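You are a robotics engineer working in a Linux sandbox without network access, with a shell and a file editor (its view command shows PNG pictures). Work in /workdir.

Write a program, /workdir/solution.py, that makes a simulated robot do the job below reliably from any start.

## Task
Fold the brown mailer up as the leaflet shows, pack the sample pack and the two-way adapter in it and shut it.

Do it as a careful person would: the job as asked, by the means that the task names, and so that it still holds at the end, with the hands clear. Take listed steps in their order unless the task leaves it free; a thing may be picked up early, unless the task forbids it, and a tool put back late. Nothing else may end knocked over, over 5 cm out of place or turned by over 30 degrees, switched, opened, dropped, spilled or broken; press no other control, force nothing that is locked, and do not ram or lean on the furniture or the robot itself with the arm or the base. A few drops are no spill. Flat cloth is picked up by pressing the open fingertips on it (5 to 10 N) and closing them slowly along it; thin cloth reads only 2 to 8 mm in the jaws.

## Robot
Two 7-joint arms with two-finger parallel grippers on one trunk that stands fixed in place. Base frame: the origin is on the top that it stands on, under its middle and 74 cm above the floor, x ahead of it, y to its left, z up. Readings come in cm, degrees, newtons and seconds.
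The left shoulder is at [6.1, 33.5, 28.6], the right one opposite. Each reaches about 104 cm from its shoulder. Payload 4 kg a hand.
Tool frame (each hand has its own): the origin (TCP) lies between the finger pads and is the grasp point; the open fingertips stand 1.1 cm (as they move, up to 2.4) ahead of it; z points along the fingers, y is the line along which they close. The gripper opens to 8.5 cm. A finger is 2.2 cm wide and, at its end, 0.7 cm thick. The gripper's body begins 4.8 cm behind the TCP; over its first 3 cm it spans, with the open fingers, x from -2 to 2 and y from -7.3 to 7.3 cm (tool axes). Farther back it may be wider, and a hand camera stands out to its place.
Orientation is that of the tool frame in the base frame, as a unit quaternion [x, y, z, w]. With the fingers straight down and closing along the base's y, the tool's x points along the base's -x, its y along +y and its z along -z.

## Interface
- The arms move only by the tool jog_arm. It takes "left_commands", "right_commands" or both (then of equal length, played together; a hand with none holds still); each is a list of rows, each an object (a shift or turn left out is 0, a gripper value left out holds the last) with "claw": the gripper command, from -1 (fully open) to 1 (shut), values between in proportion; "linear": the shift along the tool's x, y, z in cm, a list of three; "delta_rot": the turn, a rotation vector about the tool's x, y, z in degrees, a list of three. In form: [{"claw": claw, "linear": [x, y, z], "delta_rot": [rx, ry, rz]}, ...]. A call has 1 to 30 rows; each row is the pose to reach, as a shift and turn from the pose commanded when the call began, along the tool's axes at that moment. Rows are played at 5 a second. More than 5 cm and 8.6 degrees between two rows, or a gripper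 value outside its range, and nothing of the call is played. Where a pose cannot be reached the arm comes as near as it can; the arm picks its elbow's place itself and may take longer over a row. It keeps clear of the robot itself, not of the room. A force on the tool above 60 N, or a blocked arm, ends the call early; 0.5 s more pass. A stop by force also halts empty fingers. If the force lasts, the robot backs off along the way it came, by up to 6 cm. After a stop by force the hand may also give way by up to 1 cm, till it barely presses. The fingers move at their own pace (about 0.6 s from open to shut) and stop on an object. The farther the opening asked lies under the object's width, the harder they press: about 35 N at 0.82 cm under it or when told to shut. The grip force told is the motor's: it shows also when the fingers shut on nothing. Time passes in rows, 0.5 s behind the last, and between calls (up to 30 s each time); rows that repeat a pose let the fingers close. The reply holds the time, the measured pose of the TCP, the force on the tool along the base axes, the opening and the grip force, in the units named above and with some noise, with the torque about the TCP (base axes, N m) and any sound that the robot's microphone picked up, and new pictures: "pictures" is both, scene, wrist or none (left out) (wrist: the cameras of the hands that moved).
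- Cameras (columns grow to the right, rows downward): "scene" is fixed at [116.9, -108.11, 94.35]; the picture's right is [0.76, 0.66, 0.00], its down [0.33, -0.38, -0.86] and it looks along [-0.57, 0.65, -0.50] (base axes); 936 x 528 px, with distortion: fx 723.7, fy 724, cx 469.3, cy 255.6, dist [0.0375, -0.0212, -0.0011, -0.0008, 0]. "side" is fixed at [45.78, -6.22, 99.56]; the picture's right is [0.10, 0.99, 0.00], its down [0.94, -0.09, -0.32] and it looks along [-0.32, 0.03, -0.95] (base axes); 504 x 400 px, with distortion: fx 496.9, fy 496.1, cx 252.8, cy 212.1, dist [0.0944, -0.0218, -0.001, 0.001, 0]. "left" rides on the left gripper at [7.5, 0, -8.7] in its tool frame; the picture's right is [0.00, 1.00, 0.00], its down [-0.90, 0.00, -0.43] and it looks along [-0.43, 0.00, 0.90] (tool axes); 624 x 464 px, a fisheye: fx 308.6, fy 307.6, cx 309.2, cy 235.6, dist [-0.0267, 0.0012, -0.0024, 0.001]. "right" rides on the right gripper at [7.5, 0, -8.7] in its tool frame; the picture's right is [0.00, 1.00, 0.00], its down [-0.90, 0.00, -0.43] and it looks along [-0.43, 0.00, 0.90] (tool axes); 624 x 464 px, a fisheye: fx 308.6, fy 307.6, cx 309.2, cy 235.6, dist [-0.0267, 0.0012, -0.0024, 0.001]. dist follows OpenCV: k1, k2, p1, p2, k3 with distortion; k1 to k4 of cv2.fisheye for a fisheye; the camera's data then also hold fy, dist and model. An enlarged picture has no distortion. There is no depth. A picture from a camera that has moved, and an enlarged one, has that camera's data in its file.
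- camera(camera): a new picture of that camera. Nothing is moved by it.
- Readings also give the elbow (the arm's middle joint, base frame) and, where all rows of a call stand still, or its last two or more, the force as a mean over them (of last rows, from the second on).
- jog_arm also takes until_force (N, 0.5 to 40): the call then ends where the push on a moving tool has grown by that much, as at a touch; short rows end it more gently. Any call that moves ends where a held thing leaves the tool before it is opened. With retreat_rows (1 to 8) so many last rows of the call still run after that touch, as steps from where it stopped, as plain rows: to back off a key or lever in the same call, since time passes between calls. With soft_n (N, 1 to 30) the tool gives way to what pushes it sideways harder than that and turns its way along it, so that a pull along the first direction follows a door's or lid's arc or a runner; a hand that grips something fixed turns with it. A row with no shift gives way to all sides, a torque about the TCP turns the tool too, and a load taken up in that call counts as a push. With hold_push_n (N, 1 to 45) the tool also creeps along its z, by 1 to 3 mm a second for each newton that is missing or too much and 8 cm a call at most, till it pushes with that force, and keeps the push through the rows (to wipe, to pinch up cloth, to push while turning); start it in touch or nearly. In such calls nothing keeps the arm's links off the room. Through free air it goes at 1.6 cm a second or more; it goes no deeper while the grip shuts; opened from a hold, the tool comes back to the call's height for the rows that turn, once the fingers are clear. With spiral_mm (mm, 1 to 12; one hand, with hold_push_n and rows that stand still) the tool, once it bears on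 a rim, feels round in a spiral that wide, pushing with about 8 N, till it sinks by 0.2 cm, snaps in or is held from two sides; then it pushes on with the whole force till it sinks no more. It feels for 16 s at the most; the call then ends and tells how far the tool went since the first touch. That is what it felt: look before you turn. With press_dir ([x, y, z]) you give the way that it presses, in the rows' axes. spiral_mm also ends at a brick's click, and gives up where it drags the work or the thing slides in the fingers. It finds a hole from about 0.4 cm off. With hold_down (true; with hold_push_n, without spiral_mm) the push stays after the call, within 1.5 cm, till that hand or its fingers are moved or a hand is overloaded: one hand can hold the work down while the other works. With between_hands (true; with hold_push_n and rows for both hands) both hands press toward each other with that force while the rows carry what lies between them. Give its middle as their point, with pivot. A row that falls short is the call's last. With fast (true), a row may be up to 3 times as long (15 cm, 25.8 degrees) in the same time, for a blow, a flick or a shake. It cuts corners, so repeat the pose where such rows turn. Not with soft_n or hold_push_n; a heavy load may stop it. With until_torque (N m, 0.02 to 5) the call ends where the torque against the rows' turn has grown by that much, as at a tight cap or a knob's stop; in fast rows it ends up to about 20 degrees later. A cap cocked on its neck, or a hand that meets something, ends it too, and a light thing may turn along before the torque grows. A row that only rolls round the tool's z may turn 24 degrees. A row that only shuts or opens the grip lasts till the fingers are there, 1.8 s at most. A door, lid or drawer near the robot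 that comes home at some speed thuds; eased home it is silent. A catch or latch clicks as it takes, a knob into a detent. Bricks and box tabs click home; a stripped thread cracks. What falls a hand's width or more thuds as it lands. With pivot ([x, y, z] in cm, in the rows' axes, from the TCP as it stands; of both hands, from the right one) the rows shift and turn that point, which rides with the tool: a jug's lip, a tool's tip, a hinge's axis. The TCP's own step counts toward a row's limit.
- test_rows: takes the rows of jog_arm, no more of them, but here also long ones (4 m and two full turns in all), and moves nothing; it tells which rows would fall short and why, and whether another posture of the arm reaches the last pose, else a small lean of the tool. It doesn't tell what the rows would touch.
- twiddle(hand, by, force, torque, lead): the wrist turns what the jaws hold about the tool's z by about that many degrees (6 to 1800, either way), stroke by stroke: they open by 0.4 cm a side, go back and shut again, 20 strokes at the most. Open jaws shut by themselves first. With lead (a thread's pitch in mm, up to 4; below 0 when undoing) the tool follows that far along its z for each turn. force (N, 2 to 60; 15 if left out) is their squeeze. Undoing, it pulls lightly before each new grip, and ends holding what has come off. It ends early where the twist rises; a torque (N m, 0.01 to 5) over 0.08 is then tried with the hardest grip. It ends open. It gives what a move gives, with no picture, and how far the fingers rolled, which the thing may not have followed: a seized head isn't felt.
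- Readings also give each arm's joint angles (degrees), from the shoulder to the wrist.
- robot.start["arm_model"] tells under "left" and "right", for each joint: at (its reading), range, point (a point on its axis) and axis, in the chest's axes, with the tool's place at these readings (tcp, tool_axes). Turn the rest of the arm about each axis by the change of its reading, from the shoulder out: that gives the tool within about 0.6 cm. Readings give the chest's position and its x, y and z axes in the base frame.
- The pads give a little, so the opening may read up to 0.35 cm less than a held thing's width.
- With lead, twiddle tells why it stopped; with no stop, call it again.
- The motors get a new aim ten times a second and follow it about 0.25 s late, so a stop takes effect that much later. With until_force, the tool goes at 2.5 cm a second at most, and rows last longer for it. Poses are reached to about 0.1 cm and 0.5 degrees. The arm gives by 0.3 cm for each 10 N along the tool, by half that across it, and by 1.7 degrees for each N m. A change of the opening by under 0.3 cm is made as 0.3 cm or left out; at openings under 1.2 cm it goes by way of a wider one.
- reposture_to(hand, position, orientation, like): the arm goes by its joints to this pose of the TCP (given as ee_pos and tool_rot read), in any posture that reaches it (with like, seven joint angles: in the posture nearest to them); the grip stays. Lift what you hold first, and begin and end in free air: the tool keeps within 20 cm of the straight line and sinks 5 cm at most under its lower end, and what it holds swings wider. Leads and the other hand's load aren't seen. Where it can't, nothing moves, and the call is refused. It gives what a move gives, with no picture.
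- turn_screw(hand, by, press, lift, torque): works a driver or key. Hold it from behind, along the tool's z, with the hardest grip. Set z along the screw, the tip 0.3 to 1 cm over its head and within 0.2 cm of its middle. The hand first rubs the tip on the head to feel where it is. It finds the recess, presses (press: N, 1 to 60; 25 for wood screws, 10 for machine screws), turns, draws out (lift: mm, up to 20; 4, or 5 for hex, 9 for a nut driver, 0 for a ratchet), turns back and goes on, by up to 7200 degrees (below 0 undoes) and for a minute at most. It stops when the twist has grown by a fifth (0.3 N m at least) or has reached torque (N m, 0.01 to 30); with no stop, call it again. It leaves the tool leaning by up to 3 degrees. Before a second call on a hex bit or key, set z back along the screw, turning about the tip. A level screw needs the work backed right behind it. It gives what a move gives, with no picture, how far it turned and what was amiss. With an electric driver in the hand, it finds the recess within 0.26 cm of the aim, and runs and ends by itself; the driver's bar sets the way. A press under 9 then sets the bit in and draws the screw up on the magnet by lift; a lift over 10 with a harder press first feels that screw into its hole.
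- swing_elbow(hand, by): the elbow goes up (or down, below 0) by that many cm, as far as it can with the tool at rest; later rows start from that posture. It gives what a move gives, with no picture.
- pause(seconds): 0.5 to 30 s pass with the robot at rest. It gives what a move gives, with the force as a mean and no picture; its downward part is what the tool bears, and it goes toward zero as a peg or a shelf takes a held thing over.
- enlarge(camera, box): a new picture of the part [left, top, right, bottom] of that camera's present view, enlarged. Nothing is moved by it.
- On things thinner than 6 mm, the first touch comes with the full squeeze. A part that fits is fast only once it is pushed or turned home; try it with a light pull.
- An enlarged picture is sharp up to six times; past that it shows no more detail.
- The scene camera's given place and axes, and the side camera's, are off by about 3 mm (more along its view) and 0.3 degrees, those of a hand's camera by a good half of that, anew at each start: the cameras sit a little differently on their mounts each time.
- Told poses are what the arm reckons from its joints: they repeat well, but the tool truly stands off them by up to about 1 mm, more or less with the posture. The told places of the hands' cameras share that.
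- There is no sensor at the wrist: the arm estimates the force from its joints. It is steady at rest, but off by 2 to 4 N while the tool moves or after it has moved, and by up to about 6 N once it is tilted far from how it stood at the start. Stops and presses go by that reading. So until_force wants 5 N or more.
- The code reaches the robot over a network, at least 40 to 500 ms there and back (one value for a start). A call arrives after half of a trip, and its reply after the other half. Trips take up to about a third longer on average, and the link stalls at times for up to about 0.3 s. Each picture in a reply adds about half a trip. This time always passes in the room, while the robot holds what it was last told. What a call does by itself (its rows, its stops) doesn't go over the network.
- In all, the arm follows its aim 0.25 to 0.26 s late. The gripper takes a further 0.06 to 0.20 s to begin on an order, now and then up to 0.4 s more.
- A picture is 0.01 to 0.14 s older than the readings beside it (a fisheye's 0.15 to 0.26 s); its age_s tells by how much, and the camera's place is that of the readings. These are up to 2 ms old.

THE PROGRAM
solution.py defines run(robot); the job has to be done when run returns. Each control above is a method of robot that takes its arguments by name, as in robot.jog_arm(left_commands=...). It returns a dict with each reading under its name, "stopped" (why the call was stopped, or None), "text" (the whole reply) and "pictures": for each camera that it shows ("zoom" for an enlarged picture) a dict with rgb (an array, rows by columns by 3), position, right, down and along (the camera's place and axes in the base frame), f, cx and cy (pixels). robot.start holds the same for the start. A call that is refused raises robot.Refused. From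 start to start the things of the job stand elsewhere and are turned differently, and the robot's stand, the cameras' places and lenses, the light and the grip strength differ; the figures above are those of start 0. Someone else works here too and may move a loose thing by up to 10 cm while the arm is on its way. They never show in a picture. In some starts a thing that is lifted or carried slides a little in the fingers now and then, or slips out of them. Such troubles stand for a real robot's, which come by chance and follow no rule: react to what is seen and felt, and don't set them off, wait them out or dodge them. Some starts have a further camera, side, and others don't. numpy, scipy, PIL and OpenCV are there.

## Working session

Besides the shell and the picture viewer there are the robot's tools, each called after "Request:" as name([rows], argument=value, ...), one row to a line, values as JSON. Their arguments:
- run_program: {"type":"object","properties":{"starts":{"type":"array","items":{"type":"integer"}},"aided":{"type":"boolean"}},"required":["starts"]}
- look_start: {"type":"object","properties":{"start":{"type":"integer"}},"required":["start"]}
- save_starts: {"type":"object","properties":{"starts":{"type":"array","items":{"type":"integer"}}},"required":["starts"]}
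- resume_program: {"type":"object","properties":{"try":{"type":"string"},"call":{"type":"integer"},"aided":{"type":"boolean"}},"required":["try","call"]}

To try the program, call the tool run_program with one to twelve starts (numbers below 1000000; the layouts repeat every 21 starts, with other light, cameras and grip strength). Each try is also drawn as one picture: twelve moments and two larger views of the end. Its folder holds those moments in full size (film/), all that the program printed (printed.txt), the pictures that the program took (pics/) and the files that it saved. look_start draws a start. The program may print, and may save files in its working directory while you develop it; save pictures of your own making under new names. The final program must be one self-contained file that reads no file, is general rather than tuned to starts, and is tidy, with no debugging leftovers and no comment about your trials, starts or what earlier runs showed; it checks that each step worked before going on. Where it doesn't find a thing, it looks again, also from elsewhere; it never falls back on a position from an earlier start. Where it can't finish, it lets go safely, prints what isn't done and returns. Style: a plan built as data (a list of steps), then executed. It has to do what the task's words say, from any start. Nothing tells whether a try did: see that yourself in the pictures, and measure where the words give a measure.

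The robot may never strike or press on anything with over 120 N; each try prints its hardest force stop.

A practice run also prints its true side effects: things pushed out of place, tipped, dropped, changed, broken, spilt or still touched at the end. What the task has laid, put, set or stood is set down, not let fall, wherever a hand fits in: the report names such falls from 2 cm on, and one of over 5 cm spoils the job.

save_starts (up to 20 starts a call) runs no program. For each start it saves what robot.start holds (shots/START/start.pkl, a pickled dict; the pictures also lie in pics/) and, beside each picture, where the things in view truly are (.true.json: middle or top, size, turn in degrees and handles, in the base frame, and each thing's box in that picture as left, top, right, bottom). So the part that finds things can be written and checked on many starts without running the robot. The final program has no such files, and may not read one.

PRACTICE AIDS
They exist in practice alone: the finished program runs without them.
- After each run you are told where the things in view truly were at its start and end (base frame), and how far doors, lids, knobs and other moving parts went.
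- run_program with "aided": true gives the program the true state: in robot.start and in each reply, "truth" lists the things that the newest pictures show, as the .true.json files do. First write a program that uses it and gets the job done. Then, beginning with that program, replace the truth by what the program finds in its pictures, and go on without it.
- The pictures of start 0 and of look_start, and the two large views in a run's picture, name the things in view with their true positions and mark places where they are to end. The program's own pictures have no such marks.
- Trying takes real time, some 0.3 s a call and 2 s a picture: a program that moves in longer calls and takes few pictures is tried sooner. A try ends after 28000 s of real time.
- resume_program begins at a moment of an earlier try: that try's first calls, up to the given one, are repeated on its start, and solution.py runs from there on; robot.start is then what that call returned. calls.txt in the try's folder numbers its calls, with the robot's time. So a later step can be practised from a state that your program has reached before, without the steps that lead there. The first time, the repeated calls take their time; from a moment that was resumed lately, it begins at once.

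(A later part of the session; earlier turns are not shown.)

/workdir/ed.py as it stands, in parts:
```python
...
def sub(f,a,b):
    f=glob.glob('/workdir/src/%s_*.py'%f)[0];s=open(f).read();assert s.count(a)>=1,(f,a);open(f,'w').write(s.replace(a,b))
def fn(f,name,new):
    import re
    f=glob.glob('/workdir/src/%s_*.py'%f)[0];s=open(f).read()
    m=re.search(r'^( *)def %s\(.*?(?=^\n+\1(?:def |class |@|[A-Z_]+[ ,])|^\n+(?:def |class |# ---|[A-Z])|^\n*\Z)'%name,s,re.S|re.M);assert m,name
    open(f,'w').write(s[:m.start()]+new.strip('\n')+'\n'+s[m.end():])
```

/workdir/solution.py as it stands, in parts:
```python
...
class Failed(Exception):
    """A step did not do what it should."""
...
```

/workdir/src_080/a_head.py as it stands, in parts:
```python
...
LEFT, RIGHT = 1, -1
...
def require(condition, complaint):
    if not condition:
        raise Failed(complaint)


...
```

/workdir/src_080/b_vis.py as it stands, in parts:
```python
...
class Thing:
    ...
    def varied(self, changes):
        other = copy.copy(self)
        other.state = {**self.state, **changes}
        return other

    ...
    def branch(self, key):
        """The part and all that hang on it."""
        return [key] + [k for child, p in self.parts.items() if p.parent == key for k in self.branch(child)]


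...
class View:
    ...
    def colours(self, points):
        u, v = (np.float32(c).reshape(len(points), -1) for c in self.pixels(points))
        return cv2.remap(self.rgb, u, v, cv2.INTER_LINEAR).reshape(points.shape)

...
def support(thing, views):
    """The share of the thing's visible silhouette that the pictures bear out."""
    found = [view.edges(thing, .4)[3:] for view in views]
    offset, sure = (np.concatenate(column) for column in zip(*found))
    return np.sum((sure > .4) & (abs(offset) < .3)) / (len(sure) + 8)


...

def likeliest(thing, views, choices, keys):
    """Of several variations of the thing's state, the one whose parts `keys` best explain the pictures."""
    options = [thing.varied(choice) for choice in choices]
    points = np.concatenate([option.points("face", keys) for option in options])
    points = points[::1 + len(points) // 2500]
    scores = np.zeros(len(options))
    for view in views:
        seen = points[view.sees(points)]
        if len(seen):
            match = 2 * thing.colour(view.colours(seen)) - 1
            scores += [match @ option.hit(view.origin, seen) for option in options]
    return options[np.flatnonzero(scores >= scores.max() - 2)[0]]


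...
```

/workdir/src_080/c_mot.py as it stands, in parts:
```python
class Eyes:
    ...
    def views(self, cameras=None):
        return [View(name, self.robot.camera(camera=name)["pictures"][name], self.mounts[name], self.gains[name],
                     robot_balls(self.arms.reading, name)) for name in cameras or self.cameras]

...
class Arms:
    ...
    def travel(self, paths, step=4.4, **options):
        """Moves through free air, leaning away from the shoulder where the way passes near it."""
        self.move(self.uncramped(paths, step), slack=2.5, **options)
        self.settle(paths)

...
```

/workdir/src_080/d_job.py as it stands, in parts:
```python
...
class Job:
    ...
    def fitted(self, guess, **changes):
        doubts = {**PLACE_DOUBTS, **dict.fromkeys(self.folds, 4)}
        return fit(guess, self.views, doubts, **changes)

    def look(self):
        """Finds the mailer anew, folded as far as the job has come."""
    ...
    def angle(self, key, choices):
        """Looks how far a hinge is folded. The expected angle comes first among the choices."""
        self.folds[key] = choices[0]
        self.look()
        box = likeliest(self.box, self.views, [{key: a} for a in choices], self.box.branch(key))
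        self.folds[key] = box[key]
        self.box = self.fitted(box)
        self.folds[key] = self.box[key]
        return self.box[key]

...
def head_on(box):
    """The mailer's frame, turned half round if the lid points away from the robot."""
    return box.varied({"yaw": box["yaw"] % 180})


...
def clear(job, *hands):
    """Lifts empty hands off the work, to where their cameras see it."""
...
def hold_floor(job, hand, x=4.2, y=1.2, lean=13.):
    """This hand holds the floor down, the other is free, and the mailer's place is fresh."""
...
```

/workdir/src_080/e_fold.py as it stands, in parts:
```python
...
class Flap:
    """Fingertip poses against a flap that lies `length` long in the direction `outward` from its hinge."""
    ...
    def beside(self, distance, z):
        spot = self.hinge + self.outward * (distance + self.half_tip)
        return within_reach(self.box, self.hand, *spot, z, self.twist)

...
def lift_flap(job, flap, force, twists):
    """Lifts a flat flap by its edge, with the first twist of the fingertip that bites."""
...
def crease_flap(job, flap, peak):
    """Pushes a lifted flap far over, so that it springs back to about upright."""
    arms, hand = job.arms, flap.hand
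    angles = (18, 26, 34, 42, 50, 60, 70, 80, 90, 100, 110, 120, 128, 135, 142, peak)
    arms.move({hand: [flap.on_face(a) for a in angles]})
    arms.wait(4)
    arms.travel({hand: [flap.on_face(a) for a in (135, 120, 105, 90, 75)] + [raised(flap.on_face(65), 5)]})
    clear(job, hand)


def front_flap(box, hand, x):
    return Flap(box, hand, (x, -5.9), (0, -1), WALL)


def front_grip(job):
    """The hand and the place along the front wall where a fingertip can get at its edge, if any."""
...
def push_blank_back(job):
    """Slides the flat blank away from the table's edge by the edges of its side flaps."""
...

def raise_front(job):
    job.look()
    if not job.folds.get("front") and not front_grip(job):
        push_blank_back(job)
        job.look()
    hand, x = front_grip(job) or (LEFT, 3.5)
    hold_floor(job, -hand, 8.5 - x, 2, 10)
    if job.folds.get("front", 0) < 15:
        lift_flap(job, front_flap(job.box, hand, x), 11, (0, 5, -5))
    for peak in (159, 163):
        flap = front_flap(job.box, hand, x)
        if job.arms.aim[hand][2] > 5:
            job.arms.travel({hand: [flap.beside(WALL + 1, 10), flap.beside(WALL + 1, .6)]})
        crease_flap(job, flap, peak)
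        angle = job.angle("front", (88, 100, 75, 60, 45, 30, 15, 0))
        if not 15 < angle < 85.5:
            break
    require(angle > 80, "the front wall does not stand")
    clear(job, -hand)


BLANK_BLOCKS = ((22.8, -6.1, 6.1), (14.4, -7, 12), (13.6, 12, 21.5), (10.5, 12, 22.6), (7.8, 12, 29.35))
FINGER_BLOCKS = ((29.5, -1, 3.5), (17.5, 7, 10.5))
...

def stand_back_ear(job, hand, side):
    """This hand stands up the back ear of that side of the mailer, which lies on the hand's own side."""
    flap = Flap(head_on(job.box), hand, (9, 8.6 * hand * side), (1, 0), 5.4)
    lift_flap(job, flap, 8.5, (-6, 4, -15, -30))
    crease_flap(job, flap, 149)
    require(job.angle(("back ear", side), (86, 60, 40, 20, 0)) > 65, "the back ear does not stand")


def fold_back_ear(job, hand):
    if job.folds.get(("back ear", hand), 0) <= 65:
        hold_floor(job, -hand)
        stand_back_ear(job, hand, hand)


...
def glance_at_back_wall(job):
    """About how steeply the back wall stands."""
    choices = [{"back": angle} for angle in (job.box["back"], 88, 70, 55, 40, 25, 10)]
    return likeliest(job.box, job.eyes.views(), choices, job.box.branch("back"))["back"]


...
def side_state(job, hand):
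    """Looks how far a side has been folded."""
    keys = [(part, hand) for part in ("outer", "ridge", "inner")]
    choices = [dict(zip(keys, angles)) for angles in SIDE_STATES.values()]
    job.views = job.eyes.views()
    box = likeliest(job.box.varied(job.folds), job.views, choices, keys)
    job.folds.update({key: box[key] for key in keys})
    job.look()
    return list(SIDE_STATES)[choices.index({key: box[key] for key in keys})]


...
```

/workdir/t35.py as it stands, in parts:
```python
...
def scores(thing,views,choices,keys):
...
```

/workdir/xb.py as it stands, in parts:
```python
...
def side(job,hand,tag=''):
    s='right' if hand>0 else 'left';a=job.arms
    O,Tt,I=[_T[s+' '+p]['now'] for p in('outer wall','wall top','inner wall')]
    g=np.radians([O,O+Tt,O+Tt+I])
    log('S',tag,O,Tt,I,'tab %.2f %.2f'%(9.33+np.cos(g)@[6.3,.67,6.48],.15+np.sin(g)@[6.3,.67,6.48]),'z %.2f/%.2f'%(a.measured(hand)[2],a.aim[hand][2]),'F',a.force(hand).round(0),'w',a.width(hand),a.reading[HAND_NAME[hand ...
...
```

```bash
cd /workdir && cat ed.py && grep -n '"front"\|"back ear", ' src/[a-y]*.py | grep -v holds && cat > p90.py <<'EOF'
from ed import *
sub('b','''def likeliest(thing, views, choices, keys):
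    """Of several variations of the thing's state, the one whose parts `keys` best explain the pictures."""''',
'''def likely(thing, views, choices, keys, leeway=0.):
    """Of several variations of the thing's state, those whose parts `keys` best explain the pictures' colours."""''')
sub('b','''    return options[np.flatnonzero(scores >= scores.max() - 2)[0]]''',
'''    return [options[i] for i in np.flatnonzero(scores >= scores.max() - 2 - leeway * abs(scores.max()))]''')
sub('d','''        box = likeliest(self.box, self.views, [{key: a} for a in choices], self.box.branch(key))
        self.folds[key] = box[key]
        self.box = self.fitted(box)
''','''        guesses = likely(self.box, self.views, [{key: a} for a in choices], self.box.branch(key), .03)
        boxes = [self.fitted(guess) for guess in guesses]
        merits = [support(box, self.views) + .02 * (guess[key] == choices[0]) for guess, box in zip(guesses, boxes)]
        self.box = boxes[np.argmax(merits)]
''')
sub('e','''likeliest(job.box, job.eyes.views(), choices, job.box.branch("back"))["back"]''','''likely(job.box, job.eyes.views(), choices, job.box.branch("back"))[0]["back"]''')
sub('e','''likeliest(job.box.varied(job.folds), job.views, choices, keys)''','''likely(job.box.varied(job.folds), job.views, choices, keys)[0]''')
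sub('e','''    arms, hand = job.arms, flap.hand
    angles = (18,''','''    arms, hand = job.arms, flap.hand
    if arms.aim[hand][2] > 5:
        arms.travel({hand: [flap.beside(flap.length + 1, z) for z in (10, .6)]})
    angles = (18,''')
fn('e','raise_front','''def raise_front(job):
    def wall_angle():
        return job.angle("front", (88, 100, 75, 60, 45, 30, 15, 0))

    job.look()
    flat = "front" not in job.folds or wall_angle() < 12
    if flat and not front_grip(job):
        push_blank_back(job)
        job.look()
    hand, x = front_grip(job) or (LEFT, 3.5)
    hold_floor(job, -hand, 8.5 - x, 2, 10)
    if flat:
        job.folds["front"] = 0
        lift_flap(job, front_flap(job.box, hand, x), 11, (0, 5, -5))
    for peak in (159, 163):
        crease_flap(job, front_flap(job.box, hand, x), peak)
        angle = wall_angle()
        if not 12 < angle < 85.5:
            break
    require(angle > 80, "the front wall does not stand")
    clear(job, -hand)
''')
fn('e','stand_back_ear','''def stand_back_ear(job, hand, side):
    """This hand stands up the back ear of that side of the mailer, which lies on the hand's own side."""
    key, choices = ("back ear", side), (86, 45, 20, 0)
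    angle = job.angle(key, choices) if key in job.folds else job.folds.setdefault(key, 0)
    if angle <= 65:
        flap = Flap(head_on(job.box), hand, (9, 8.6 * hand * side), (1, 0), 5.4)
        if angle < 12:
            lift_flap(job, flap, 8.5, (-6, 4, -15, -30))
        crease_flap(job, flap, 149)
        require(job.angle(key, choices) > 65, "the back ear does not stand")
''')
EOF
python3 p90.py && diff -r src src_080 | grep -c '^[<>]'; grep -n likeliest src/*.py; grep -h -A0 'lift_flap' runs/074_*/log.txt | grep -E 'be[LR]=|fw=' | tail -12
```

```text
import glob
def sub(f,a,b):
    f=glob.glob('/workdir/src/%s_*.py'%f)[0];s=open(f).read();assert s.count(a)>=1,(f,a);open(f,'w').write(s.replace(a,b))
def fn(f,name,new):
    import re
    f=glob.glob('/workdir/src/%s_*.py'%f)[0];s=open(f).read()
    m=re.search(r'^( *)def %s\(.*?(?=^\n+\1(?:def |class |@|[A-Z_]+[ ,])|^\n+(?:def |class |# ---|[A-Z])|^\n*\Z)'%name,s,re.S|re.M);assert m,name
    open(f,'w').write(s[:m.start()]+new.strip('\n')+'\n'+s[m.end():])
src/b_vis.py:66:        "front": Part(rectangle(-9, 9, -12.2, -5.9), parent="floor", hinge=(0, -5.9), outward=(0, -1)),
src/b_vis.py:76:                ("front ear", [(x, -y) for x, y in ear], "front", 9),
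src/b_vis.py:77:                ("back ear", ear, "back", 9),
src/e_fold.py:107:    if not job.folds.get("front") and not front_grip(job):
src/e_fold.py:112:    if job.folds.get("front", 0) < 15:
src/e_fold.py:119:        angle = job.angle("front", (88, 100, 75, 60, 45, 30, 15, 0))
src/e_fold.py:194:    lean = 90 - job.box["front"]
src/e_fold.py:249:    require(job.angle(("back ear", side), (86, 60, 40, 20, 0)) > 65, "the back ear does not stand")
src/e_fold.py:253:    if job.folds.get(("back ear", hand), 0) <= 65:
src/e_fold.py:297:        angle = job.angle("front", (86,))
src/e_fold.py:584:        if not 84 < job.box["front"] < 92:
src/e_fold.py:600:    job.folds.update({"front": 89, "back": 89})
49
. #48 t60 lift_flap<raise_front LF(14,2,7)w0.0 fw=46
. #49 t61 lift_flap<raise_front fw=20
. #149 t223 lift_flap<stand_back_ear LF(3,7,7)w0.0 beL=46
. #150 t225 lift_flap<stand_back_ear beL=20
. #186 t290 lift_flap<stand_back_ear RF(-2,-12,7)w0.0 beR=43
. #187 t292 lift_flap<stand_back_ear beR=18
. #58 t69 lift_flap<raise_front LF(11,-0,5)w0.0 fw=46
. #59 t70 lift_flap<raise_front fw=20
. #123 t153 lift_flap<stand_back_ear LF(2,8,6)w0.0 beL=45
. #124 t154 lift_flap<stand_back_ear beL=19
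. #160 t212 lift_flap<stand_back_ear RF(1,-10,10)w0.0 beR=44
. #161 t213 lift_flap<stand_back_ear beR=18
```

```bash
cd /workdir && cat > p91.py <<'EOF'
from ed import *
fn('e','fold_back_ear','''def fold_back_ear(job, hand):
    hold_floor(job, -hand)
    stand_back_ear(job, hand, hand)
''')
EOF
python3 p91.py; cat build.py xb.py x10.py sm.py; sed -n '/def stand_back_ear/,/def turn_round/p' src/e_fold.py
```

```text
"""build.py final | build.py [last] | build.py RUN FIRST [LAST]"""
import re,os,sys,glob,pickle,numpy as np
a=sys.argv[1:];src=''.join(open(f).read() for f in sorted(glob.glob('src/[a-y]_*.py')))
src=re.sub(r'\n+(# -{20,})',r'\n\n\n\1',src).rstrip('\n')+'\n'
if a!=['final']:
    res,first,last=None,0,None
    if len(a)==1: last=int(a[0])
    if len(a)>=2:
        n=a[0].split('.');run=glob.glob('runs/%03d_start%s'%(int(n[0]),n[1] if n[1:] else '*'))[0];first=int(a[1]);last=int(a[2]) if len(a)>2 else None
        res=pickle.load(open(run+'/state%02d.pkl'%first,'rb'));print('resume',run[5:],'call',res['n'])
        def pl(v): return {k:pl(x) for k,x in v.items()} if isinstance(v,dict) else v.tolist() if isinstance(v,(np.ndarray,np.generic)) else v
        res=pl(res)
        if int(n[0])<=44: first+=4
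        if int(n[0])<=52: first+=2
    src=src.replace('def run(robot)','def run_final(robot)')+open('src/z_dbg.py').read()+f'\nRESUME={res!r}\nNOSIDE={not os.environ.get("SIDE")}\nFIRST,LAST={first},{last}\n'
open('solution.py','w').write(src);compile(src,'solution.py','exec')
"""xb.py FILE RUN.START:STEP:CALL ... : experiment build; FILE defines experiment(job,key)"""
import os,sys,glob,pickle,numpy as np
a=sys.argv[2:];src=''.join(open(f).read() for f in sorted(glob.glob('src/[a-y]_*.py')))
def pl(v): return {k:pl(x) for k,x in v.items()} if isinstance(v,dict) else v.tolist() if isinstance(v,(np.ndarray,np.generic)) else v
R={}
for s in a:
    r,step,call=s.split(':')[:3];n=r.split('.');run=glob.glob('runs/%03d_start%s'%(int(n[0]),n[1]))[0]
    res=pl(pickle.load(open(run+'/state%02d.pkl'%int(step),'rb')))
    call=int(int(call) or res['n']);res['n']=call;res['key']=s
    if s.count(':')>2: run=glob.glob('runs/%03d_start%s'%(int(s.split(':')[3]),n[1]))[0]
    t=float([l.split()[1] for l in open(run+'/calls.txt') if int(l.split()[0])==call][0]);R[t]=res;print('resume',run[5:],'call',call,'t',t)
src=src.replace('def run(robot)','def run_final(robot)')+open('src/z_dbg.py').read()+f'\nRESUMES={R!r}\nNOSIDE=True\n'+'''
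def side(job,hand,tag=''):
    s='right' if hand>0 else 'left';a=job.arms
    O,Tt,I=[_T[s+' '+p]['now'] for p in('outer wall','wall top','inner wall')]
    g=np.radians([O,O+Tt,O+Tt+I])
    log('S',tag,O,Tt,I,'tab %.2f %.2f'%(9.33+np.cos(g)@[6.3,.67,6.48],.15+np.sin(g)@[6.3,.67,6.48]),'z %.2f/%.2f'%(a.measured(hand)[2],a.aim[hand][2]),'F',a.force(hand).round(0),'w',a.width(hand),a.reading[HAND_NAME[hand]+'_grasp_force'],'click' in a.reading['text'])
def run(robot):
    job=_S['job']=Job(_Spy(robot))
    s=RESUMES[min(RESUMES,key=lambda t:abs(t-robot.start['clock']))]
    job.box.state=s['box'];job.folds=s['folds'];job.holds=s['holds'];job.edge=s['edge'];job.table_end=s.get('table_end',s['edge']);job.backdrop=s.get('backdrop');job.lead=s['lead'];job.eyes.mounts={k:np.array(v) for k,v in s['mounts'].items()};job.eyes.cameras=s['cameras'];job.found=s['found'];_S['n']=s['n']
    for k,v in s['items'].items(): job.items[k].state=v
    job.eyes.gains.update({k:np.array(v) for k,v in s.get('gains',{}).items()});job.saved_aim={h:np.array(v) for h,v in s['aim'].items()}
    log('== 0 experiment',s['key'])
    try: experiment(job,s['key'])
    except Failed as e: log('FAILED',e)
    log('END',_changes())
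'''+open(sys.argv[1]).read()
open('solution.py','w').write(src);compile(src,'solution.py','exec')
def experiment(job,key):
    step=int(key.split(':')[1])
    if step in(16,18):
        h=job.lead if step==16 else -job.lead
        job.folds.update({('outer',h):90,('ridge',h):90,('inner',h):90})
    if step==21: job.halves_taken=[half_of(job,job.items['sample pack'])]
    for s in PLAN[step:]:
        if not carry_out(job,s): log('FAILED',s.what);return
    log('DONE')
import sys,glob,re
"""sm.py RUN.. : short summary; sm.py RUN s FROM [TO]: log of steps"""
a=sys.argv[1:]
def lines(n): n=n.split('.');f=glob.glob('runs/%03d_start%s'%(int(n[0]),n[1] if n[1:] else '*'))[0];return f,open(f+'/log.txt').read().split('\n')
clean=lambda l:re.sub(r' (fe|be|T|I|W|O)[LR][-+]\d+','',l).replace('<_angle','').replace('angle ','')
if len(a)>1 and a[1]=='s':
    st=-1
    for l in lines(a[0])[1]:
        if l.startswith('== '): st=int(l.split()[1])
        if int(a[2])<=st<=int(a[-1]) and l: print(clean(l)[:200])
else:
  if not a: a=[sorted(glob.glob('runs/*'))[-1][5:8]]
  a=[d[5:8]+'.'+d[14:] for n in a for d in sorted(glob.glob('runs/%03d_*'%int(n)))]
  for n in a:
    f,L=lines(n);out=[];st=0;worst=(0,'');smin=(1,'');A=[];roll=[]
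    for l in L:
        w=l.split()
        if l.startswith('== '): st=w[1]
        elif l.startswith(('!!','*','FAILED','DONE')): out.append(f'  [{st}] '+l[:210])
        elif l.startswith('E '): A.append('E'+w[1])
        elif l.startswith('A '): A.append(f"{w[1]}{float(w[2]):.0f}"+(f"({w[4]})" if w[4]!='None' and abs(float(w[2])-float(w[4]))>2.5 else ''))
        elif l.startswith('L '):
            smin=min(smin,(float(w[4][1:]),w[1]))
            if w[5]=='err': e=[float(x) for x in w[6].split(',')];worst=max(worst,(round((e[0]**2+e[1]**2)**.5,2),w[1]))
        elif l.startswith('I ') and 'None true' in l: A.append('lost:'+w[2]+w[1])
        if 'click' in l: A.append('CLICK'*l.count('click'))
    print(f[5:],'worst err',worst,'min support',smin);print('  '+' '.join(A).replace('CLICK','!'));print('\n'.join(out[:14]+out[14:][-2:]))
def stand_back_ear(job, hand, side):
    """This hand stands up the back ear of that side of the mailer, which lies on the hand's own side."""
    key, choices = ("back ear", side), (86, 45, 20, 0)
    angle = job.angle(key, choices) if key in job.folds else job.folds.setdefault(key, 0)
    if angle <= 65:
        flap = Flap(head_on(job.box), hand, (9, 8.6 * hand * side), (1, 0), 5.4)
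        if angle < 12:
            lift_flap(job, flap, 8.5, (-6, 4, -15, -30))
        crease_flap(job, flap, 149)
        require(job.angle(key, choices) > 65, "the back ear does not stand")


def fold_back_ear(job, hand):
    hold_floor(job, -hand)
    stand_back_ear(job, hand, hand)


def raise_handle(job, hand):
    """Stands a back ear up as a handle, if the blank has to be turned round."""
    if job.backdrop:
        hold_floor(job, -hand, 5.5, -16)
        stand_back_ear(job, hand, -hand)
        clear(job, -hand)


def turn_round(job, hand):
```

```bash
cd /workdir && grep -l 'turn_round' runs/0{63,69,74}_*/log.txt | sed -E 's/.*start([0-9]+).*/\1/' | awk '{printf "%d(%d) ", $1, $1%21}'; echo; python3 build.py 14 && cat >> solution.py <<'EOF'

_lf0=lift_flap;_INJ={}
def lift_flap(job,flap,*a):
    k=(PLANSTEP[0]);n=_INJ[k]=_INJ.get(k,0)+1
    if n==1: raise Failed('injected before lift')
    _lf0(job,flap,*a)
    if n==2: raise Failed('injected after lift')
PLANSTEP=[0];_co1=carry_out
def carry_out(job,step): PLANSTEP[0]=step.what;return _co1(job,step)
EOF
```

```text
2007(12) 2028(12) 2049(12) 
```

Request:
run_program(starts=[4204,2049], aided=true)

```text
start 4204: the program ran to its end; ended at 368 s after 260 calls; force stops 0; side effects: mailer is still touched; picture: runs/083_start4204/film.png
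truly, at the start (base frame, cm): brown mailer middle [30.2, 6.9, 0.2], turned 79.0 degrees; sample pack middle [3.9, -17.0, 1.0], turned -143.0 degrees; brown mailer inside top [29.8, 7.0, 0.3], turned 79.0 degrees; two-way adapter middle [26.8, 44.1, 1.0], turned -84.0 degrees; brown mailer left front ear middle [36.8, -6.2, 0.2], turned to -0.0 degrees (shut 90.0, open 0.0); brown mailer front wall middle [39.0, 5.2, 0.2], turned to 0.0 degrees (shut 90.0, open 0.0); brown mailer left outer wall middle [27.8, -5.4, 0.2], turned to -0.0 degrees (shut 90.0, open 0.0); brown mailer left wall top middle [27.2, -8.8, 0.2], turned to 0.0 degrees (shut 90.0, open 0.0); brown mailer left inner wall middle [26.5, -12.2, 0.2], turned to 0.0 degrees (shut 90.0, open 0.0); brown mailer right front ear middle [41.1, 16.6, 0.2], turned to -0.0 degrees (shut 90.0, open 0.0); brown mailer left back ear middle [19.2, -2.9, 0.2], turned to 0.0 degrees (shut 90.0, open 0.0); brown mailer back wall middle [21.2, 8.6, 0.2], turned to -0.0 degrees (shut 90.0, open 0.0); brown mailer right outer wall middle [32.5, 19.2, 0.2], turned to -0.0 degrees (shut 90.0, open 0.0); brown mailer right wall top middle [33.1, 22.6, 0.2], turned to 0.0 degrees (shut 90.0, open 0.0); brown mailer right back ear middle [23.6, 20.0, 0.2], turned to 0.0 degrees (shut 90.0, open 0.0); brown mailer left lid wing middle [10.5, -0.1, 0.2], turned to 0.0 degrees (shut 90.0, open 0.0)
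truly, at the end (base frame, cm): brown mailer middle [35.0, 0.0, 0.2], turned 90.0 degrees; sample pack middle [26.9, -33.9, 1.0], turned -179.0 degrees; brown mailer inside top [34.6, 0.0, 0.3], turned 90.0 degrees; two-way adapter middle [26.8, 44.1, 1.0], turned -84.0 degrees; brown mailer right front ear middle [38.4, 9.0, 3.3], turned to 89.3 degrees (shut 90.0, open 0.0); brown mailer right outer wall middle [35.0, 12.5, 0.2], turned to 0.1 degrees (shut 90.0, open 0.0); brown mailer front wall middle [41.0, 0.0, 3.3], turned to 87.6 degrees (shut 90.0, open 0.0); brown mailer right back ear middle [26.1, 9.3, 2.8], turned to 84.6 degrees (shut 90.0, open 0.0); brown mailer back wall middle [25.9, 0.0, 0.2], turned to 0.0 degrees (shut 90.0, open 0.0); brown mailer right wall top middle [35.0, 16.0, 0.2], turned to -0.0 degrees (shut 90.0, open 0.0); brown mailer right inner wall middle [35.0, 19.4, 0.2], turned to -0.0 degrees (shut 90.0, open 0.0); brown mailer left front ear middle [38.4, -9.2, 3.3], turned to 85.2 degrees (shut 90.0, open 0.0); brown mailer left back ear middle [26.0, -9.2, 2.8], turned to 84.1 degrees (shut 90.0, open 0.0); brown mailer left outer wall middle [34.9, -12.5, 0.2], turned to 0.1 degrees (shut 90.0, open 0.0); brown mailer lid middle [17.0, 0.0, 0.2], turned to -0.0 degrees (shut 90.0, open 0.0); brown mailer right lid wing middle [17.0, 10.6, 0.2], turned to 0.0 degrees (shut 90.0, open 0.0)
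truly, parts that move: brown mailer left front ear turns from 90 (shut) to 0 (open) degrees: -0 at the start, -48.5 to 148.6 on the way, 85.2 at the end; brown mailer front wall turns from 90 (shut) to 0 (open) degrees: 0 at the start, 0 to 152.2 on the way, 87.6 at the end; brown mailer left outer wall turns from 90 (shut) to 0 (open) degrees: -0 at the start, -0 to 0.2 on the way, 0.1 at the end; brown mailer left wall top turns from 90 (shut) to 0 (open) degrees: 0 at the start, 0 to 0 on the way, -0 at the end; brown mailer left inner wall turns from 90 (shut) to 0 (open) degrees: 0 at the start, 0 to 0 on the way, -0 at the end; brown mailer right front ear turns from 90 (shut) to 0 (open) degrees: -0 at the start, -48.5 to 154.5 on the way, 89.3 at the end; brown mailer left back ear turns from 90 (shut) to 0 (open) degrees: 0 at the start, 0 to 145.6 on the way, 84.1 at the end; brown mailer back wall turns from 90 (shut) to 0 (open) degrees: -0 at the start, -0 to -0 on the way, 0 at the end
Trouble with 'fold the front wall up': injected before lift.
Trouble with 'fold the front wall up': injected after lift.
Trouble with 'fold the first back ear in': injected before lift.
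Trouble with 'fold the first back ear in': injected after lift.
Trouble with 'fold the second back ear in': injected before lift.
Trouble with 'fold the second back ear in': injected after lift.

start 2049: the program ran to its end; ended at 412 s after 291 calls; force stops 0; side effects: mailer is still touched; picture: runs/083_start2049/film.png
truly, at the start (base frame, cm): brown mailer middle [9.7, 15.8, 0.2], turned -98.0 degrees; sample pack middle [23.1, 41.3, 1.0], turned 149.0 degrees; brown mailer inside top [10.1, 15.7, 0.3], turned -98.0 degrees; two-way adapter middle [19.3, -28.5, 1.0], turned 157.0 degrees; fuse carton middle [58.0, 56.0, 4.5], turned -87.0 degrees; fuse carton middle [58.5, 48.5, 4.5], turned -92.0 degrees; marker pen middle [47.0, 50.0, 0.9], turned -78.0 degrees; leaflet middle [51.9, 10.2, 13.3], turned -92.0 degrees; fuse carton middle [58.0, 41.0, 4.5], turned -85.0 degrees; brown mailer tuck flap middle [35.9, 12.1, 0.2], turned to -0.0 degrees (shut 90.0, open 0.0); brown mailer right lid wing middle [26.1, 2.8, 0.2], turned to 0.0 degrees (shut 90.0, open 0.0); brown mailer lid middle [27.5, 13.3, 0.2], turned to -0.0 degrees (shut 90.0, open 0.0); brown mailer right back ear middle [16.9, 3.0, 0.2], turned to 0.0 degrees (shut 90.0, open 0.0); brown mailer back wall middle [18.7, 14.5, 0.2], turned to -0.0 degrees (shut 90.0, open 0.0); brown mailer left lid wing middle [29.0, 23.7, 0.2], turned to 0.0 degrees (shut 90.0, open 0.0); grip carton middle [58.5, -20.0, 4.5], turned -94.0 degrees
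truly, at the end (base frame, cm): brown mailer middle [25.6, 10.2, 0.2], turned 66.0 degrees; sample pack middle [23.1, 41.3, 1.0], turned 149.0 degrees; brown mailer inside top [25.2, 10.3, 0.3], turned 66.0 degrees; two-way adapter middle [19.8, -36.3, 1.0], turned 180.0 degrees; brown mailer right front ear middle [32.3, 17.1, 3.2], turned to 88.3 degrees (shut 90.0, open 0.0); brown mailer right outer wall middle [30.6, 21.6, 0.2], turned to 0.1 degrees (shut 90.0, open 0.0); brown mailer right back ear middle [21.1, 22.2, 2.8], turned to 83.5 degrees (shut 90.0, open 0.0); brown mailer front wall middle [31.0, 7.7, 3.3], turned to 88.3 degrees (shut 90.0, open 0.0); brown mailer back wall middle [17.3, 13.8, 0.2], turned to 0.0 degrees (shut 90.0, open 0.0); brown mailer right wall top middle [32.0, 24.8, 0.2], turned to 0.0 degrees (shut 90.0, open 0.0); brown mailer left front ear middle [24.9, 0.3, 3.2], turned to 84.5 degrees (shut 90.0, open 0.0); brown mailer right inner wall middle [33.4, 27.9, 0.2], turned to 0.0 degrees (shut 90.0, open 0.0); brown mailer left back ear middle [13.7, 5.2, 2.8], turned to 84.0 degrees (shut 90.0, open 0.0); brown mailer lid middle [9.1, 17.4, 0.2], turned to -0.0 degrees (shut 90.0, open 0.0); brown mailer left outer wall middle [20.5, -1.3, 0.2], turned to 0.2 degrees (shut 90.0, open 0.0); brown mailer right lid wing middle [13.3, 27.0, 0.2], turned to 0.3 degrees (shut 90.0, open 0.0)
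truly, parts that move: brown mailer tuck flap turns from 90 (shut) to 0 (open) degrees: -0 at the start, -0 to 0.2 on the way, 0.2 at the end; brown mailer right lid wing turns from 90 (shut) to 0 (open) degrees: 0 at the start, 0 to 0.3 on the way, 0.3 at the end; brown mailer lid turns from 90 (shut) to 0 (open) degrees: -0 at the start, -0.1 to 0.1 on the way, -0 at the end; brown mailer right back ear turns from 90 (shut) to 0 (open) degrees: 0 at the start, -0.1 to 145.2 on the way, 83.5 at the end; brown mailer back wall turns from 90 (shut) to 0 (open) degrees: -0 at the start, -0.2 to 0.2 on the way, 0 at the end; brown mailer left lid wing turns from 90 (shut) to 0 (open) degrees: 0 at the start, 0 to 0.7 on the way, 0.6 at the end; brown mailer left back ear turns from 90 (shut) to 0 (open) degrees: 0 at the start, 0 to 145.9 on the way, 84 at the end; brown mailer left outer wall turns from 90 (shut) to 0 (open) degrees: -0 at the start, -0 to 0.2 on the way, 0.2 at the end
Trouble with 'stand a back ear up as a handle': injected before lift.
Trouble with 'stand a back ear up as a handle': injected after lift.
Trouble with 'fold the front wall up': injected before lift.
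Trouble with 'fold the front wall up': injected after lift.
Trouble with 'fold the second back ear in': injected before lift.
Trouble with 'fold the second back ear in': injected after lift.
```

```bash
cd /workdir && python3 sm.py 83; cat src/f_pack.py
```

```text
083_start2049 worst err (0.17, '57') min support (0.61, '26')
  E28.4 beL0 beL18 beL84 fw2 fw19 fw89 lost:adapter38 lost:adapter39 feL86 beL87(83.6) feR86 beR1 beR20 beR84 fw81 fw88
  [1] !! Trouble with 'stand a back ear up as a handle': injected before lift.
  [1] !! Trouble with 'stand a back ear up as a handle': injected after lift.
  [5] !! Trouble with 'fold the front wall up': injected before lift.
  [5] !! Trouble with 'fold the front wall up': injected after lift.
  [12] !! Trouble with 'fold the second back ear in': injected before lift.
  [12] !! Trouble with 'fold the second back ear in': injected after lift.
  [13] DONE t410
083_start4204 worst err (0.18, '36') min support (0.65, '12')
  E42.8 fw1 fw20 fw88 lost:adapter28 lost:adapter29 feL86(89.4) beL0 beL20 beL85 feR86 beR1 beR21 beR85 fw79 fw88
  [5] !! Trouble with 'fold the front wall up': injected before lift.
  [5] !! Trouble with 'fold the front wall up': injected after lift.
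  [10] !! Trouble with 'fold the first back ear in': injected before lift.
  [10] !! Trouble with 'fold the first back ear in': injected after lift.
  [12] !! Trouble with 'fold the second back ear in': injected before lift.
  [12] !! Trouble with 'fold the second back ear in': injected after lift.
  [13] DONE t367


# ---------------------------------------------------------------- finding a way round the mailer

CARRY_HEIGHT = 9
POSTS = np.concatenate([chain([(0, 0, 2), (0, 0, 10)], 4.5), chain([(0, 0, 10), (0, 0, 60)], 2.2)]
                       + [chain([shoulder(hand) * [1, 1, 0], shoulder(hand)], 4) for hand in HANDS])


def standing_card(job, box=None):
    """Points on what stands up of the mailer, and on a slope like the leaflet's if that is ahead."""
    points = np.concatenate([(box or job.box).points(kind) for kind in ("face", "rim")])
    slope = [((job.backdrop or 200) + .5 * z, y, z) for y, z in grid(np.arange(-60, 61, 2), np.arange(0, 28, 2))]
    return cKDTree(np.r_[points[points[:, 2] > 1], slope])


def leeway(card, hand, p):
    """What a pose has to spare.

    In turn: to the card, the robot's posts, the table and the room behind the robot; in reach; at the last two joints.
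    """
    tool, joints = frame_of(p), [shoulder(hand), elbow(hand, p), wrist(p)]
    balls = hand_balls(tool, p[6])
    load = chain([p[:3] + tool[:3, 0] * [k, k, 0] + [0, 0, 1.3] for k in (-3, 3)], 1.7)
    whole = np.r_[balls, load, chain(joints, 4.5)]
    bend = np.degrees(np.arccos(np.clip(unit(joints[2] - joints[1]) @ tool[:3, 2], -1, 1)))
    span = np.linalg.norm(joints[2] - joints[0])
    return np.array([(card.query(whole[:, :3])[0] - whole[:, 3]).min(),
                     (cdist(balls[:, :3], POSTS[:, :3]) - balls[:, 3:] - POSTS[:, 3]).min(),
                     moved(tool, (7.5, 0, -10.5))[2] - 4, (balls @ [1, 0, .35, -1]).min() + 11,
                     min(span - 25.29, 72 - span), 118 - bend, 162 - abs(winding(hand, p))])


def route(job, hand, start, goal, tolerance=.1):
    """The shortest way for a hand, straight or by one turning point or over the lid, if there is any."""
    card = standing_card(job)

    def level(p, z):
        return raised(p, max(z - p[2], 0))

    def length(a, b):
        return np.linalg.norm((b - a)[:3]) + .15 * abs(b - a)[3:6].sum()

    def is_free(a, b):
        poses = np.linspace(a, b, 2 + int(length(a, b) / 2.5))
        return all((leeway(card, hand, eased(hand, p)) > needed).all() for p in poses)

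    first, last = level(start, CARRY_HEIGHT), level(goal, CARRY_HEIGHT)
    spare = [leeway(card, hand, eased(hand, p)) for p in (start, goal, first, last)]
    needed = np.min([*spare[:2], *np.maximum(spare[2:], 0), [1.4, 2.5, 0, 0, 0, 0, 0]], 0) - tolerance
    ways = [[], [level(start, 28), level(goal, 28)]]
    ways += [[np.r_[x, y, CARRY_HEIGHT + 1, like[3:]]] for like in (start, goal)
             for x, y in grid([16, 23, 30, 37, 43], np.arange(-48, 49, 8))]
    ways = [[first, *way, last] for way in ways]
    for way in sorted(ways, key=lambda way: sum(map(length, way, way[1:])) + 20 * (way[-2][0] > job.edge - 3)):
        if all(map(is_free, way, way[1:])):
            return way + [goal]
    return None


def follow(job, hand, goal, **options):
    path = route(job, hand, job.arms.aim[hand], goal) or route(job, hand, job.arms.aim[hand], goal, .8)
    require(path, "there is no way round the mailer")
    job.arms.travel({hand: path}, **options)


def retire(job, hands=HANDS):
    """Takes the hands back to their lookouts, the lower one first."""
    for hand in sorted(hands, key=lambda h: job.arms.aim[h][2]):
        path = not job.holds[hand] and route(job, hand, job.arms.aim[hand], hover(job, hand))
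        if path:
            job.arms.travel({hand: path})
        else:
            clear(job, hand)


def untangle(job):
    """Takes each free arm that has wound itself up out into free air, and back with its elbow up."""
    arms = job.arms
    for hand in HANDS:
        if not job.holds[hand] and arms.is_tangled(hand):
            before = arms.aim[hand]
            arms.lift_elbow(hand)
            arms.travel({hand: [raised(before, max(20 - before[2], 0)), pose(38, 36 * hand, 22, opening=8.5)]})
            arms.reposture(hand)
            arms.travel({hand: hover(job, hand)})


# ---------------------------------------------------------------- packing

Grasp = namedtuple("Grasp", "hand facing lean")
PACKING_LEANS = (12, 20, 6, 28, 0, 34, 40)
ALL_LEANS = (12, 0, 20, -12, 28, -20, 34, -30, 40, -40, -50)


def width_of(item):
    return np.ptp(item.parts["body"].corners[:, 1])


def on_item(item, grasp, height=0.):
    """The open hand across an item, leaning along its length."""
    facing = grasp.facing + wrap(2 * (item["yaw"] - grasp.facing)) / 2
    p = by_corner(pose(*item.centre, item["z"] + .35, facing, grasp.lean * heading(facing), width_of(item) + 2.4))
    return raised(p, height)


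def in_box(job, item):
    """The item's outline in the mailer's frame."""
    return moved(np.linalg.inv(job.box.frames()[None]), item.points("rim"))


def is_packed(job, item):
    x, y, _ = in_box(job, item).T
    return abs(x).max() < 8.7 and abs(y).max() < 6.2


def half_of(job, item):
    return LEFT if in_box(job, item)[:, 0].mean() > 0 else RIGHT


def is_beside(job, hand, item):
    return (item["y"] - job.box["y"]) * hand > 0


def possible_grasps(job, item, leans, box=None):
    """The grasps that suit the arms: first with the nearer arm, last leaning toward the room behind the robot."""
    card, options = standing_card(job, box), []
    for hand, flip, (rank, lean) in product(HANDS, (0, 180), enumerate(leans)):
        grasp = Grasp(hand, item["yaw"] + flip, lean)
        twist = winding(hand, on_item(item, grasp))
        grasp = grasp._replace(facing=grasp.facing + wrap(twist) - twist)
        poses = [on_item(item, grasp, height) for height in (0, 4, CARRY_HEIGHT)]
        spare = np.min([leeway(card, hand, p) for p in poses], 0)
        if spare.min() > 0:
            rank += abs(grasp.facing) / 100 + 4 * max(1.5 - spare[0], 0)
            order = wrist(poses[0])[0] < -3, not is_beside(job, hand, item), rank
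            options.append((order, grasp))
    return [grasp for _, grasp in sorted(options)]


def is_handy(job, item):
    """Whether the nearer arm can take the item for packing once the box stands with its lid up."""
    walls = set(job.box.parts) - {"floor", *job.box.branch("lid")}
    box = job.box.varied(dict.fromkeys(walls, 90)).at(*packing_place(job))
    return item["x"] > 12 and any(g.hand * item["y"] > 0 for g in possible_grasps(job, item, PACKING_LEANS, box))


def choose_grasp(job, item, leans, destinations):
    """A grasp on the item and one of its `destinations` that an arm can reach, if there are any."""
    arms, card = job.arms, standing_card(job)
    for grasp in possible_grasps(job, item, leans):
        hand, above = grasp.hand, on_item(item, grasp, CARRY_HEIGHT)
        aside = hover(job, -hand) if is_beside(job, hand, item) else pose(42, -45 * hand, 42, -40 * hand, (-20, 0), 8)
        if np.linalg.norm((arms.aim[-hand] - aside)[:3]) > 3:
            arms.travel({-hand: aside})
        there = route(job, hand, arms.aim[hand], above)
        if there and arms.reaches(hand, there + [on_item(item, grasp)]):
            for goal in [p for p in destinations(grasp) if leeway(card, hand, p).min() > 0][:3]:
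                on = route(job, hand, opened(above, goal[6]), goal)
                if on and arms.reaches(hand, there + on):
                    return grasp, goal
    retire(job)
    return None


def look_for(job, name):
    """Looks for an item where it last lay, then all over the table, then from other places."""
    def search_views():
        views = job.eyes.views()
        return name in job.found and job.sight(name, views, job.items[name].centre) or job.sight(name, views)

    item = search_views()
    if not item:
        for x, y, facing in ((32, 32, 0), (job.box["x"] + 3, 13, 20), (21, 50, 90), (20, 13, -60), (36, 44, 90)):
            job.arms.travel({h: [raised(job.arms.aim[h], max(28 - job.arms.aim[h][2], 0)),
                                 pose(x, y * h, 28, facing * h, opening=8)] for h in HANDS})
            item = search_views()
            if item:
                break
        retire(job)
    return item


def over_box(box, hand):
    return at(box, hand, 0, -1.5, 14, 0, 0, -3, 8)


def look_inside(job, hand, name):
    """Looks for an item in the open box, in a picture brightened as far as the shade on its floor asks."""
    follow(job, hand, over_box(job.box, hand))
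    view = job.eyes.views([HAND_NAME[hand]])[0]
    floor = job.box.points("face", ["floor"])
    floor = floor[view.past(job.box).sees(floor + [0, 0, .2])]
    view.rgb *= np.clip(CARD_BROWN / (np.median(view.colours(floor).mean(1)) + 1), 1, 3)
    item = job.sight(name, [view], job.box.centre, least=.4)
    retire(job)
    return item


def look_closely(job, hand, name):
    """Checks with the hand's camera that the item lies where it was seen."""
    place = job.items[name].centre
    item = job.sight(name, job.eyes.views((HAND_NAME[hand], "scene")), place, least=.4)
    require(item and np.linalg.norm(item.centre - place) < 1.5, f"the {name} has moved")
    return item


def pick(job, name, grasp):
    """Picks an item up. Returns its frame in the tool's."""
    arms, hand = job.arms, grasp.hand
    follow(job, hand, on_item(job.items[name], grasp, CARRY_HEIGHT))
    arms.travel({hand: on_item(look_closely(job, hand, name), grasp, 4)})
    item = look_closely(job, hand, name)
    require(arms.move({hand: on_item(item, grasp)}, step=.5, until_force=10), f"a finger has landed on the {name}")
    job.holds[hand] = name
    arms.move({hand: opened(arms.aim[hand], width_of(item) - .9)}, step=.5, dwell=2)
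    check_pinch(job, hand, width_of(item) - .2)
    in_hand = np.linalg.inv(tool_frame(arms.reading, hand)) @ item.frames()[None]
    arms.move({hand: raised(arms.aim[hand], 2)}, step=1, holding=True)
    return in_hand


def held(job, name, hand, in_hand):
    """Looks how the item sits in the hand now. Returns its outline in the tool's frame."""
    check_pinch(job, hand, width_of(job.items[name]) - .2)
    views = [view.past(job.box) for view in job.eyes.views()]
    tool = tool_frame(job.arms.reading, hand)
    frame = tool @ in_hand
    yaw, pitch, _ = Rotation.from_matrix(frame[:3, :3]).as_euler("ZYX", degrees=True)
    guess = job.items[name].varied({**dict(zip("xyz", frame[:3, 3])), "yaw": yaw, "pitch": pitch})
    doubts = {"x": .7, "y": .7, "z": .5, "yaw": 2, "pitch": 10}
    seen = [fit(shape.at(*(guess.centre + slide * heading(yaw)), yaw), views, doubts, reaches=(1, .7, .4, .3))
            for slide in (0, -1.5, 1.5) for shape in looks_of(guess)]
    item = guess.varied(max([guess] + seen, key=lambda one: support(one, views)).state)
    return moved(np.linalg.inv(tool), item.points("rim"))


def set_down(job, hand, p, outline, ground, tolerance):
    """Sets the held outline down at the pose's place, on ground that may be `tolerance` higher than told."""
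    arms, name = job.arms, job.holds[hand]
    points = moved(frame_of(p), outline)
    job.items[name] = job.items[name].at(*p[:2], p[3])
    p = shifted(p, np.r_[p[:2] - points[:, :2].mean(0), ground + .05 - points[:, 2].min()])
    arms.move({hand: raised(p, max(arms.aim[hand][2] - p[2], 2))}, step=1, holding=True)
    if arms.move({hand: raised(p, 2.5)}, step=.5, holding=True, until_force=10):
        arms.move({hand: p}, step=.4, holding=True, until_force=10)
    require(arms.measured(hand)[2] - p[2] < tolerance, "something is in the way")
    arms.move({hand: opened(arms.aim[hand], width_of(job.items[name]) + .7)}, dwell=2)
    job.holds[hand] = None
    arms.travel({hand: [withdrawn(arms.aim[hand], 3), raised(withdrawn(arms.aim[hand], 3), 7)]}, step=2)


def put_down(job, hand):
    """Lowers what the hand may still hold until it rests on something, and lets go."""
    arms, width = job.arms, width_of(job.items[job.holds[hand]])
    if abs(arms.width(hand) - width) < .6:
        arms.travel({hand: raised(arms.aim[hand], .6 - arms.aim[hand][2])}, step=.5, until_force=8)
    let_go(job, hand, width + 1, 0)
    arms.travel({hand: raised(arms.aim[hand], 7)}, step=2)


def free_spots(job, name, room_at):
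    """Bare places on the table that are handy for packing and where `room_at` tells enough room, the best first."""
    others = [job.items[other].centre for other in job.found - {name}] + [shoulder(hand)[:2] for hand in HANDS]
    handy, views = np.array([min(job.edge - 7, 29), 34]), job.overview + job.views
    spots, found = grid(np.arange(job.edge - 6, 15, -2), np.r_[-48:-21:2, 22:49:2]), []
    cost = np.linalg.norm(abs(spots) - handy, axis=1) + .2 * np.linalg.norm(spots - job.items[name].centre, axis=1)
    for spot in spots[np.argsort(cost)]:
        if cdist([spot], others).min() > 13 and room_at(spot) > 6 and all(np.linalg.norm(spot - s) > 5 for s in found):
            patch = lifted(spot + grid(np.arange(-4, 5), np.arange(-5, 6)), 0)
            table, other = evidence(views, is_table, patch)
            if (other > 2 * (table + evidence(views, is_card, patch)[0])).mean() < .12:
                found.append(spot)
    return found[:4]


def carry_aside(job, name, room_at):
    """Takes an item to a free spot. Returns whether there was a way to."""
    item, spots, card = job.items[name], free_spots(job, name, room_at), standing_card(job)

    def is_roomy(hand, p):
        return cramp(hand, p) < -1.5 and leeway(card, hand, p)[0] > 1

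    def destinations(grasp):
        poses = [pose(*spot, CARRY_HEIGHT, facing, grasp.lean * heading(facing), width_of(item) - .9)
                 for spot in spots for facing in (0, grasp.facing)]
        poses = [p for p in poses if all(is_roomy(grasp.hand, raised(p, -z)) for z in (0, 4, 8))]
        return sorted(poses, key=lambda p: not is_handy(job, item.at(*p[[0, 1, 3]])))

    choice = spots and choose_grasp(job, item, ALL_LEANS, destinations)
    if choice:
        grasp, goal = choice
        in_hand = pick(job, name, grasp)
        follow(job, grasp.hand, goal, step=3, holding=True)
        set_down(job, grasp.hand, goal, held(job, name, grasp.hand, in_hand), 0, .9)
        retire(job)
    return bool(choice)


def push_out(job, name, room_at):
    """Pushes an item that no arm can grasp away from the robot. Returns whether there was a way to."""
    arms, item, card = job.arms, job.items[name], standing_card(job)
    hand = LEFT if is_beside(job, LEFT, item) else RIGHT
    base = shoulder(hand)[None, :2]
    goals = [goal for goal in grid([17, 21, 25], hand * np.arange(17, 48, 2))
             if goal[0] < job.edge - 6 and cdist([goal], base) > 16 and np.linalg.norm(goal - item.centre) > 5]
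    for goal in sorted(goals, key=lambda goal: np.linalg.norm(goal - item.centre)):
        line, way = np.linspace(item.centre, goal, 8), unit(goal - item.centre)
        if min(map(room_at, line[4:])) < 4.5 or cdist(line[1:], base).min() < 8.5:
            continue
        rear = ((item.points("rim")[:, :2] - item.centre) @ way).min()
        line = np.linspace(item.centre + (rear - 3.5) * way, goal + (rear - 1) * way, 8)
        for facing in bearing(line[3] - base[0]) + np.array([0, -30, 30, -60, 60]):
            path = [by_corner(eased(hand, pose(*xy, .4, facing, opening=1.5))) for xy in line]
            above = eased(hand, raised(path[0], 4))
            there = min(leeway(card, hand, p).min() for p in path) > 0 and route(job, hand, arms.aim[hand], above)
            if there and arms.reaches(hand, there + path):
                arms.travel({hand: there})
                require(arms.move({hand: path[0]}, step=.5, until_force=10), f"a finger has landed on the {name}")
                arms.move({hand: path}, step=.6, until_force=15)
                job.items[name] = item.at(*goal, item["yaw"])
                arms.travel({hand: [shifted(arms.aim[hand], np.r_[-way, z]) for z in (0, 5)]})
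                retire(job, [hand])
                return True
    return False


def move_aside(job, name, room_at):
    """Moves an item to where `room_at` tells enough room, by way of a place where it can be grasped if need be."""
    card = job.box.points("face")[:, :2]

    def room(spot):
        return min(room_at(spot[None]), cdist([spot], card).min())

    if not carry_aside(job, name, room):
        require(push_out(job, name, room), f"the {name} is out of reach")
        require(look_for(job, name), f"the {name} is not in sight")
        carry_aside(job, name, room)


def make_room(job, name, at_work_place):
    """Lays an item aside if it is in the way of the folding or, at the work place, awkward to take for packing."""
    def places(names):
        return [job.box.place] * 2 if at_work_place else work_route(job, names)

    def is_amiss():
        job.look()
        item = look_for(job, name)
        return item and (at_work_place and not is_handy(job, item)
                         or room_for_work(job, item.points("rim"), places(job.found)) < .8)

    if is_amiss():
        way = places(job.found - {name})
        move_aside(job, name, lambda spot: room_for_work(job, spot, way))
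        require(not is_amiss(), f"the {name} is still in the way")


def draw_box_away(job, item):
    """Slides the box along the table's edge if the item lies too close beside it for the hand's knuckles."""
    hand = LEFT if is_beside(job, LEFT, item) else RIGHT
    aside = np.clip(item["y"] - 23 * hand, -12, 12)
    if (job.box["y"] - aside) * hand > 4:
        job.aside = aside
        set_box_back(job, hand)


def lay_in(job, name):
    """Lays an item in its half of the box, tipping the hand so that the knuckles clear the side wall."""
    item = job.items[name]
    side = -job.halves_taken[0] if job.halves_taken else half_of(job, item)

    def over_half(grasp, tilt=0.):
        return at(job.box, side, 5.5 - width_of(item) / 2, .3, CARRY_HEIGHT + 1, 0, -tilt,
                  -np.clip(grasp.lean, 12, 28), width_of(item) - .9)

    choice = choose_grasp(job, item, PACKING_LEANS, lambda grasp: [over_half(grasp)])
    if not choice:
        move_aside(job, name, lambda spot: abs(spot[0, 1] - job.box["y"]) - 17)
        raise Failed(f"the {name} could not be packed from where it lay")
    grasp, goal = choice
    in_hand = pick(job, name, grasp)
    follow(job, grasp.hand, goal, step=3, holding=True)
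    job.look()
    outline = held(job, name, grasp.hand, in_hand)
    set_down(job, grasp.hand, over_half(grasp, 9), outline, FLOOR_TOP, .9 + ITEM_TOP * len(job.halves_taken))
    job.arms.travel({grasp.hand: over_box(job.box, grasp.hand)})
    item = look_inside(job, grasp.hand, name)
    require(item and is_packed(job, item), f"the {name} is not in the box")


def pack(job, name):
    require(check_open_box(job) > 62, "the lid has been knocked forward")
    item = look_for(job, name) or look_inside(job, LEFT, name) or look_inside(job, RIGHT, name)
    require(item, f"the {name} is not in sight")
    if not is_packed(job, item):
        draw_box_away(job, item)
        lay_in(job, name)
    job.halves_taken.append(half_of(job, job.items[name]))
    job.aside = 0
```

```bash
cd /workdir && python3 build.py final && awk 'length>120' solution.py | wc -l && grep -n -i 'debug\|truth\|pickle\|open(' solution.py; python3 -m pyflakes solution.py 2>&1 | head; wc -l solution.py; cp solution.py final_084.py; rm -rf src_084; cp -r src src_084
```

```text
0
python3.13: No module named pyflakes
2187 solution.py
```

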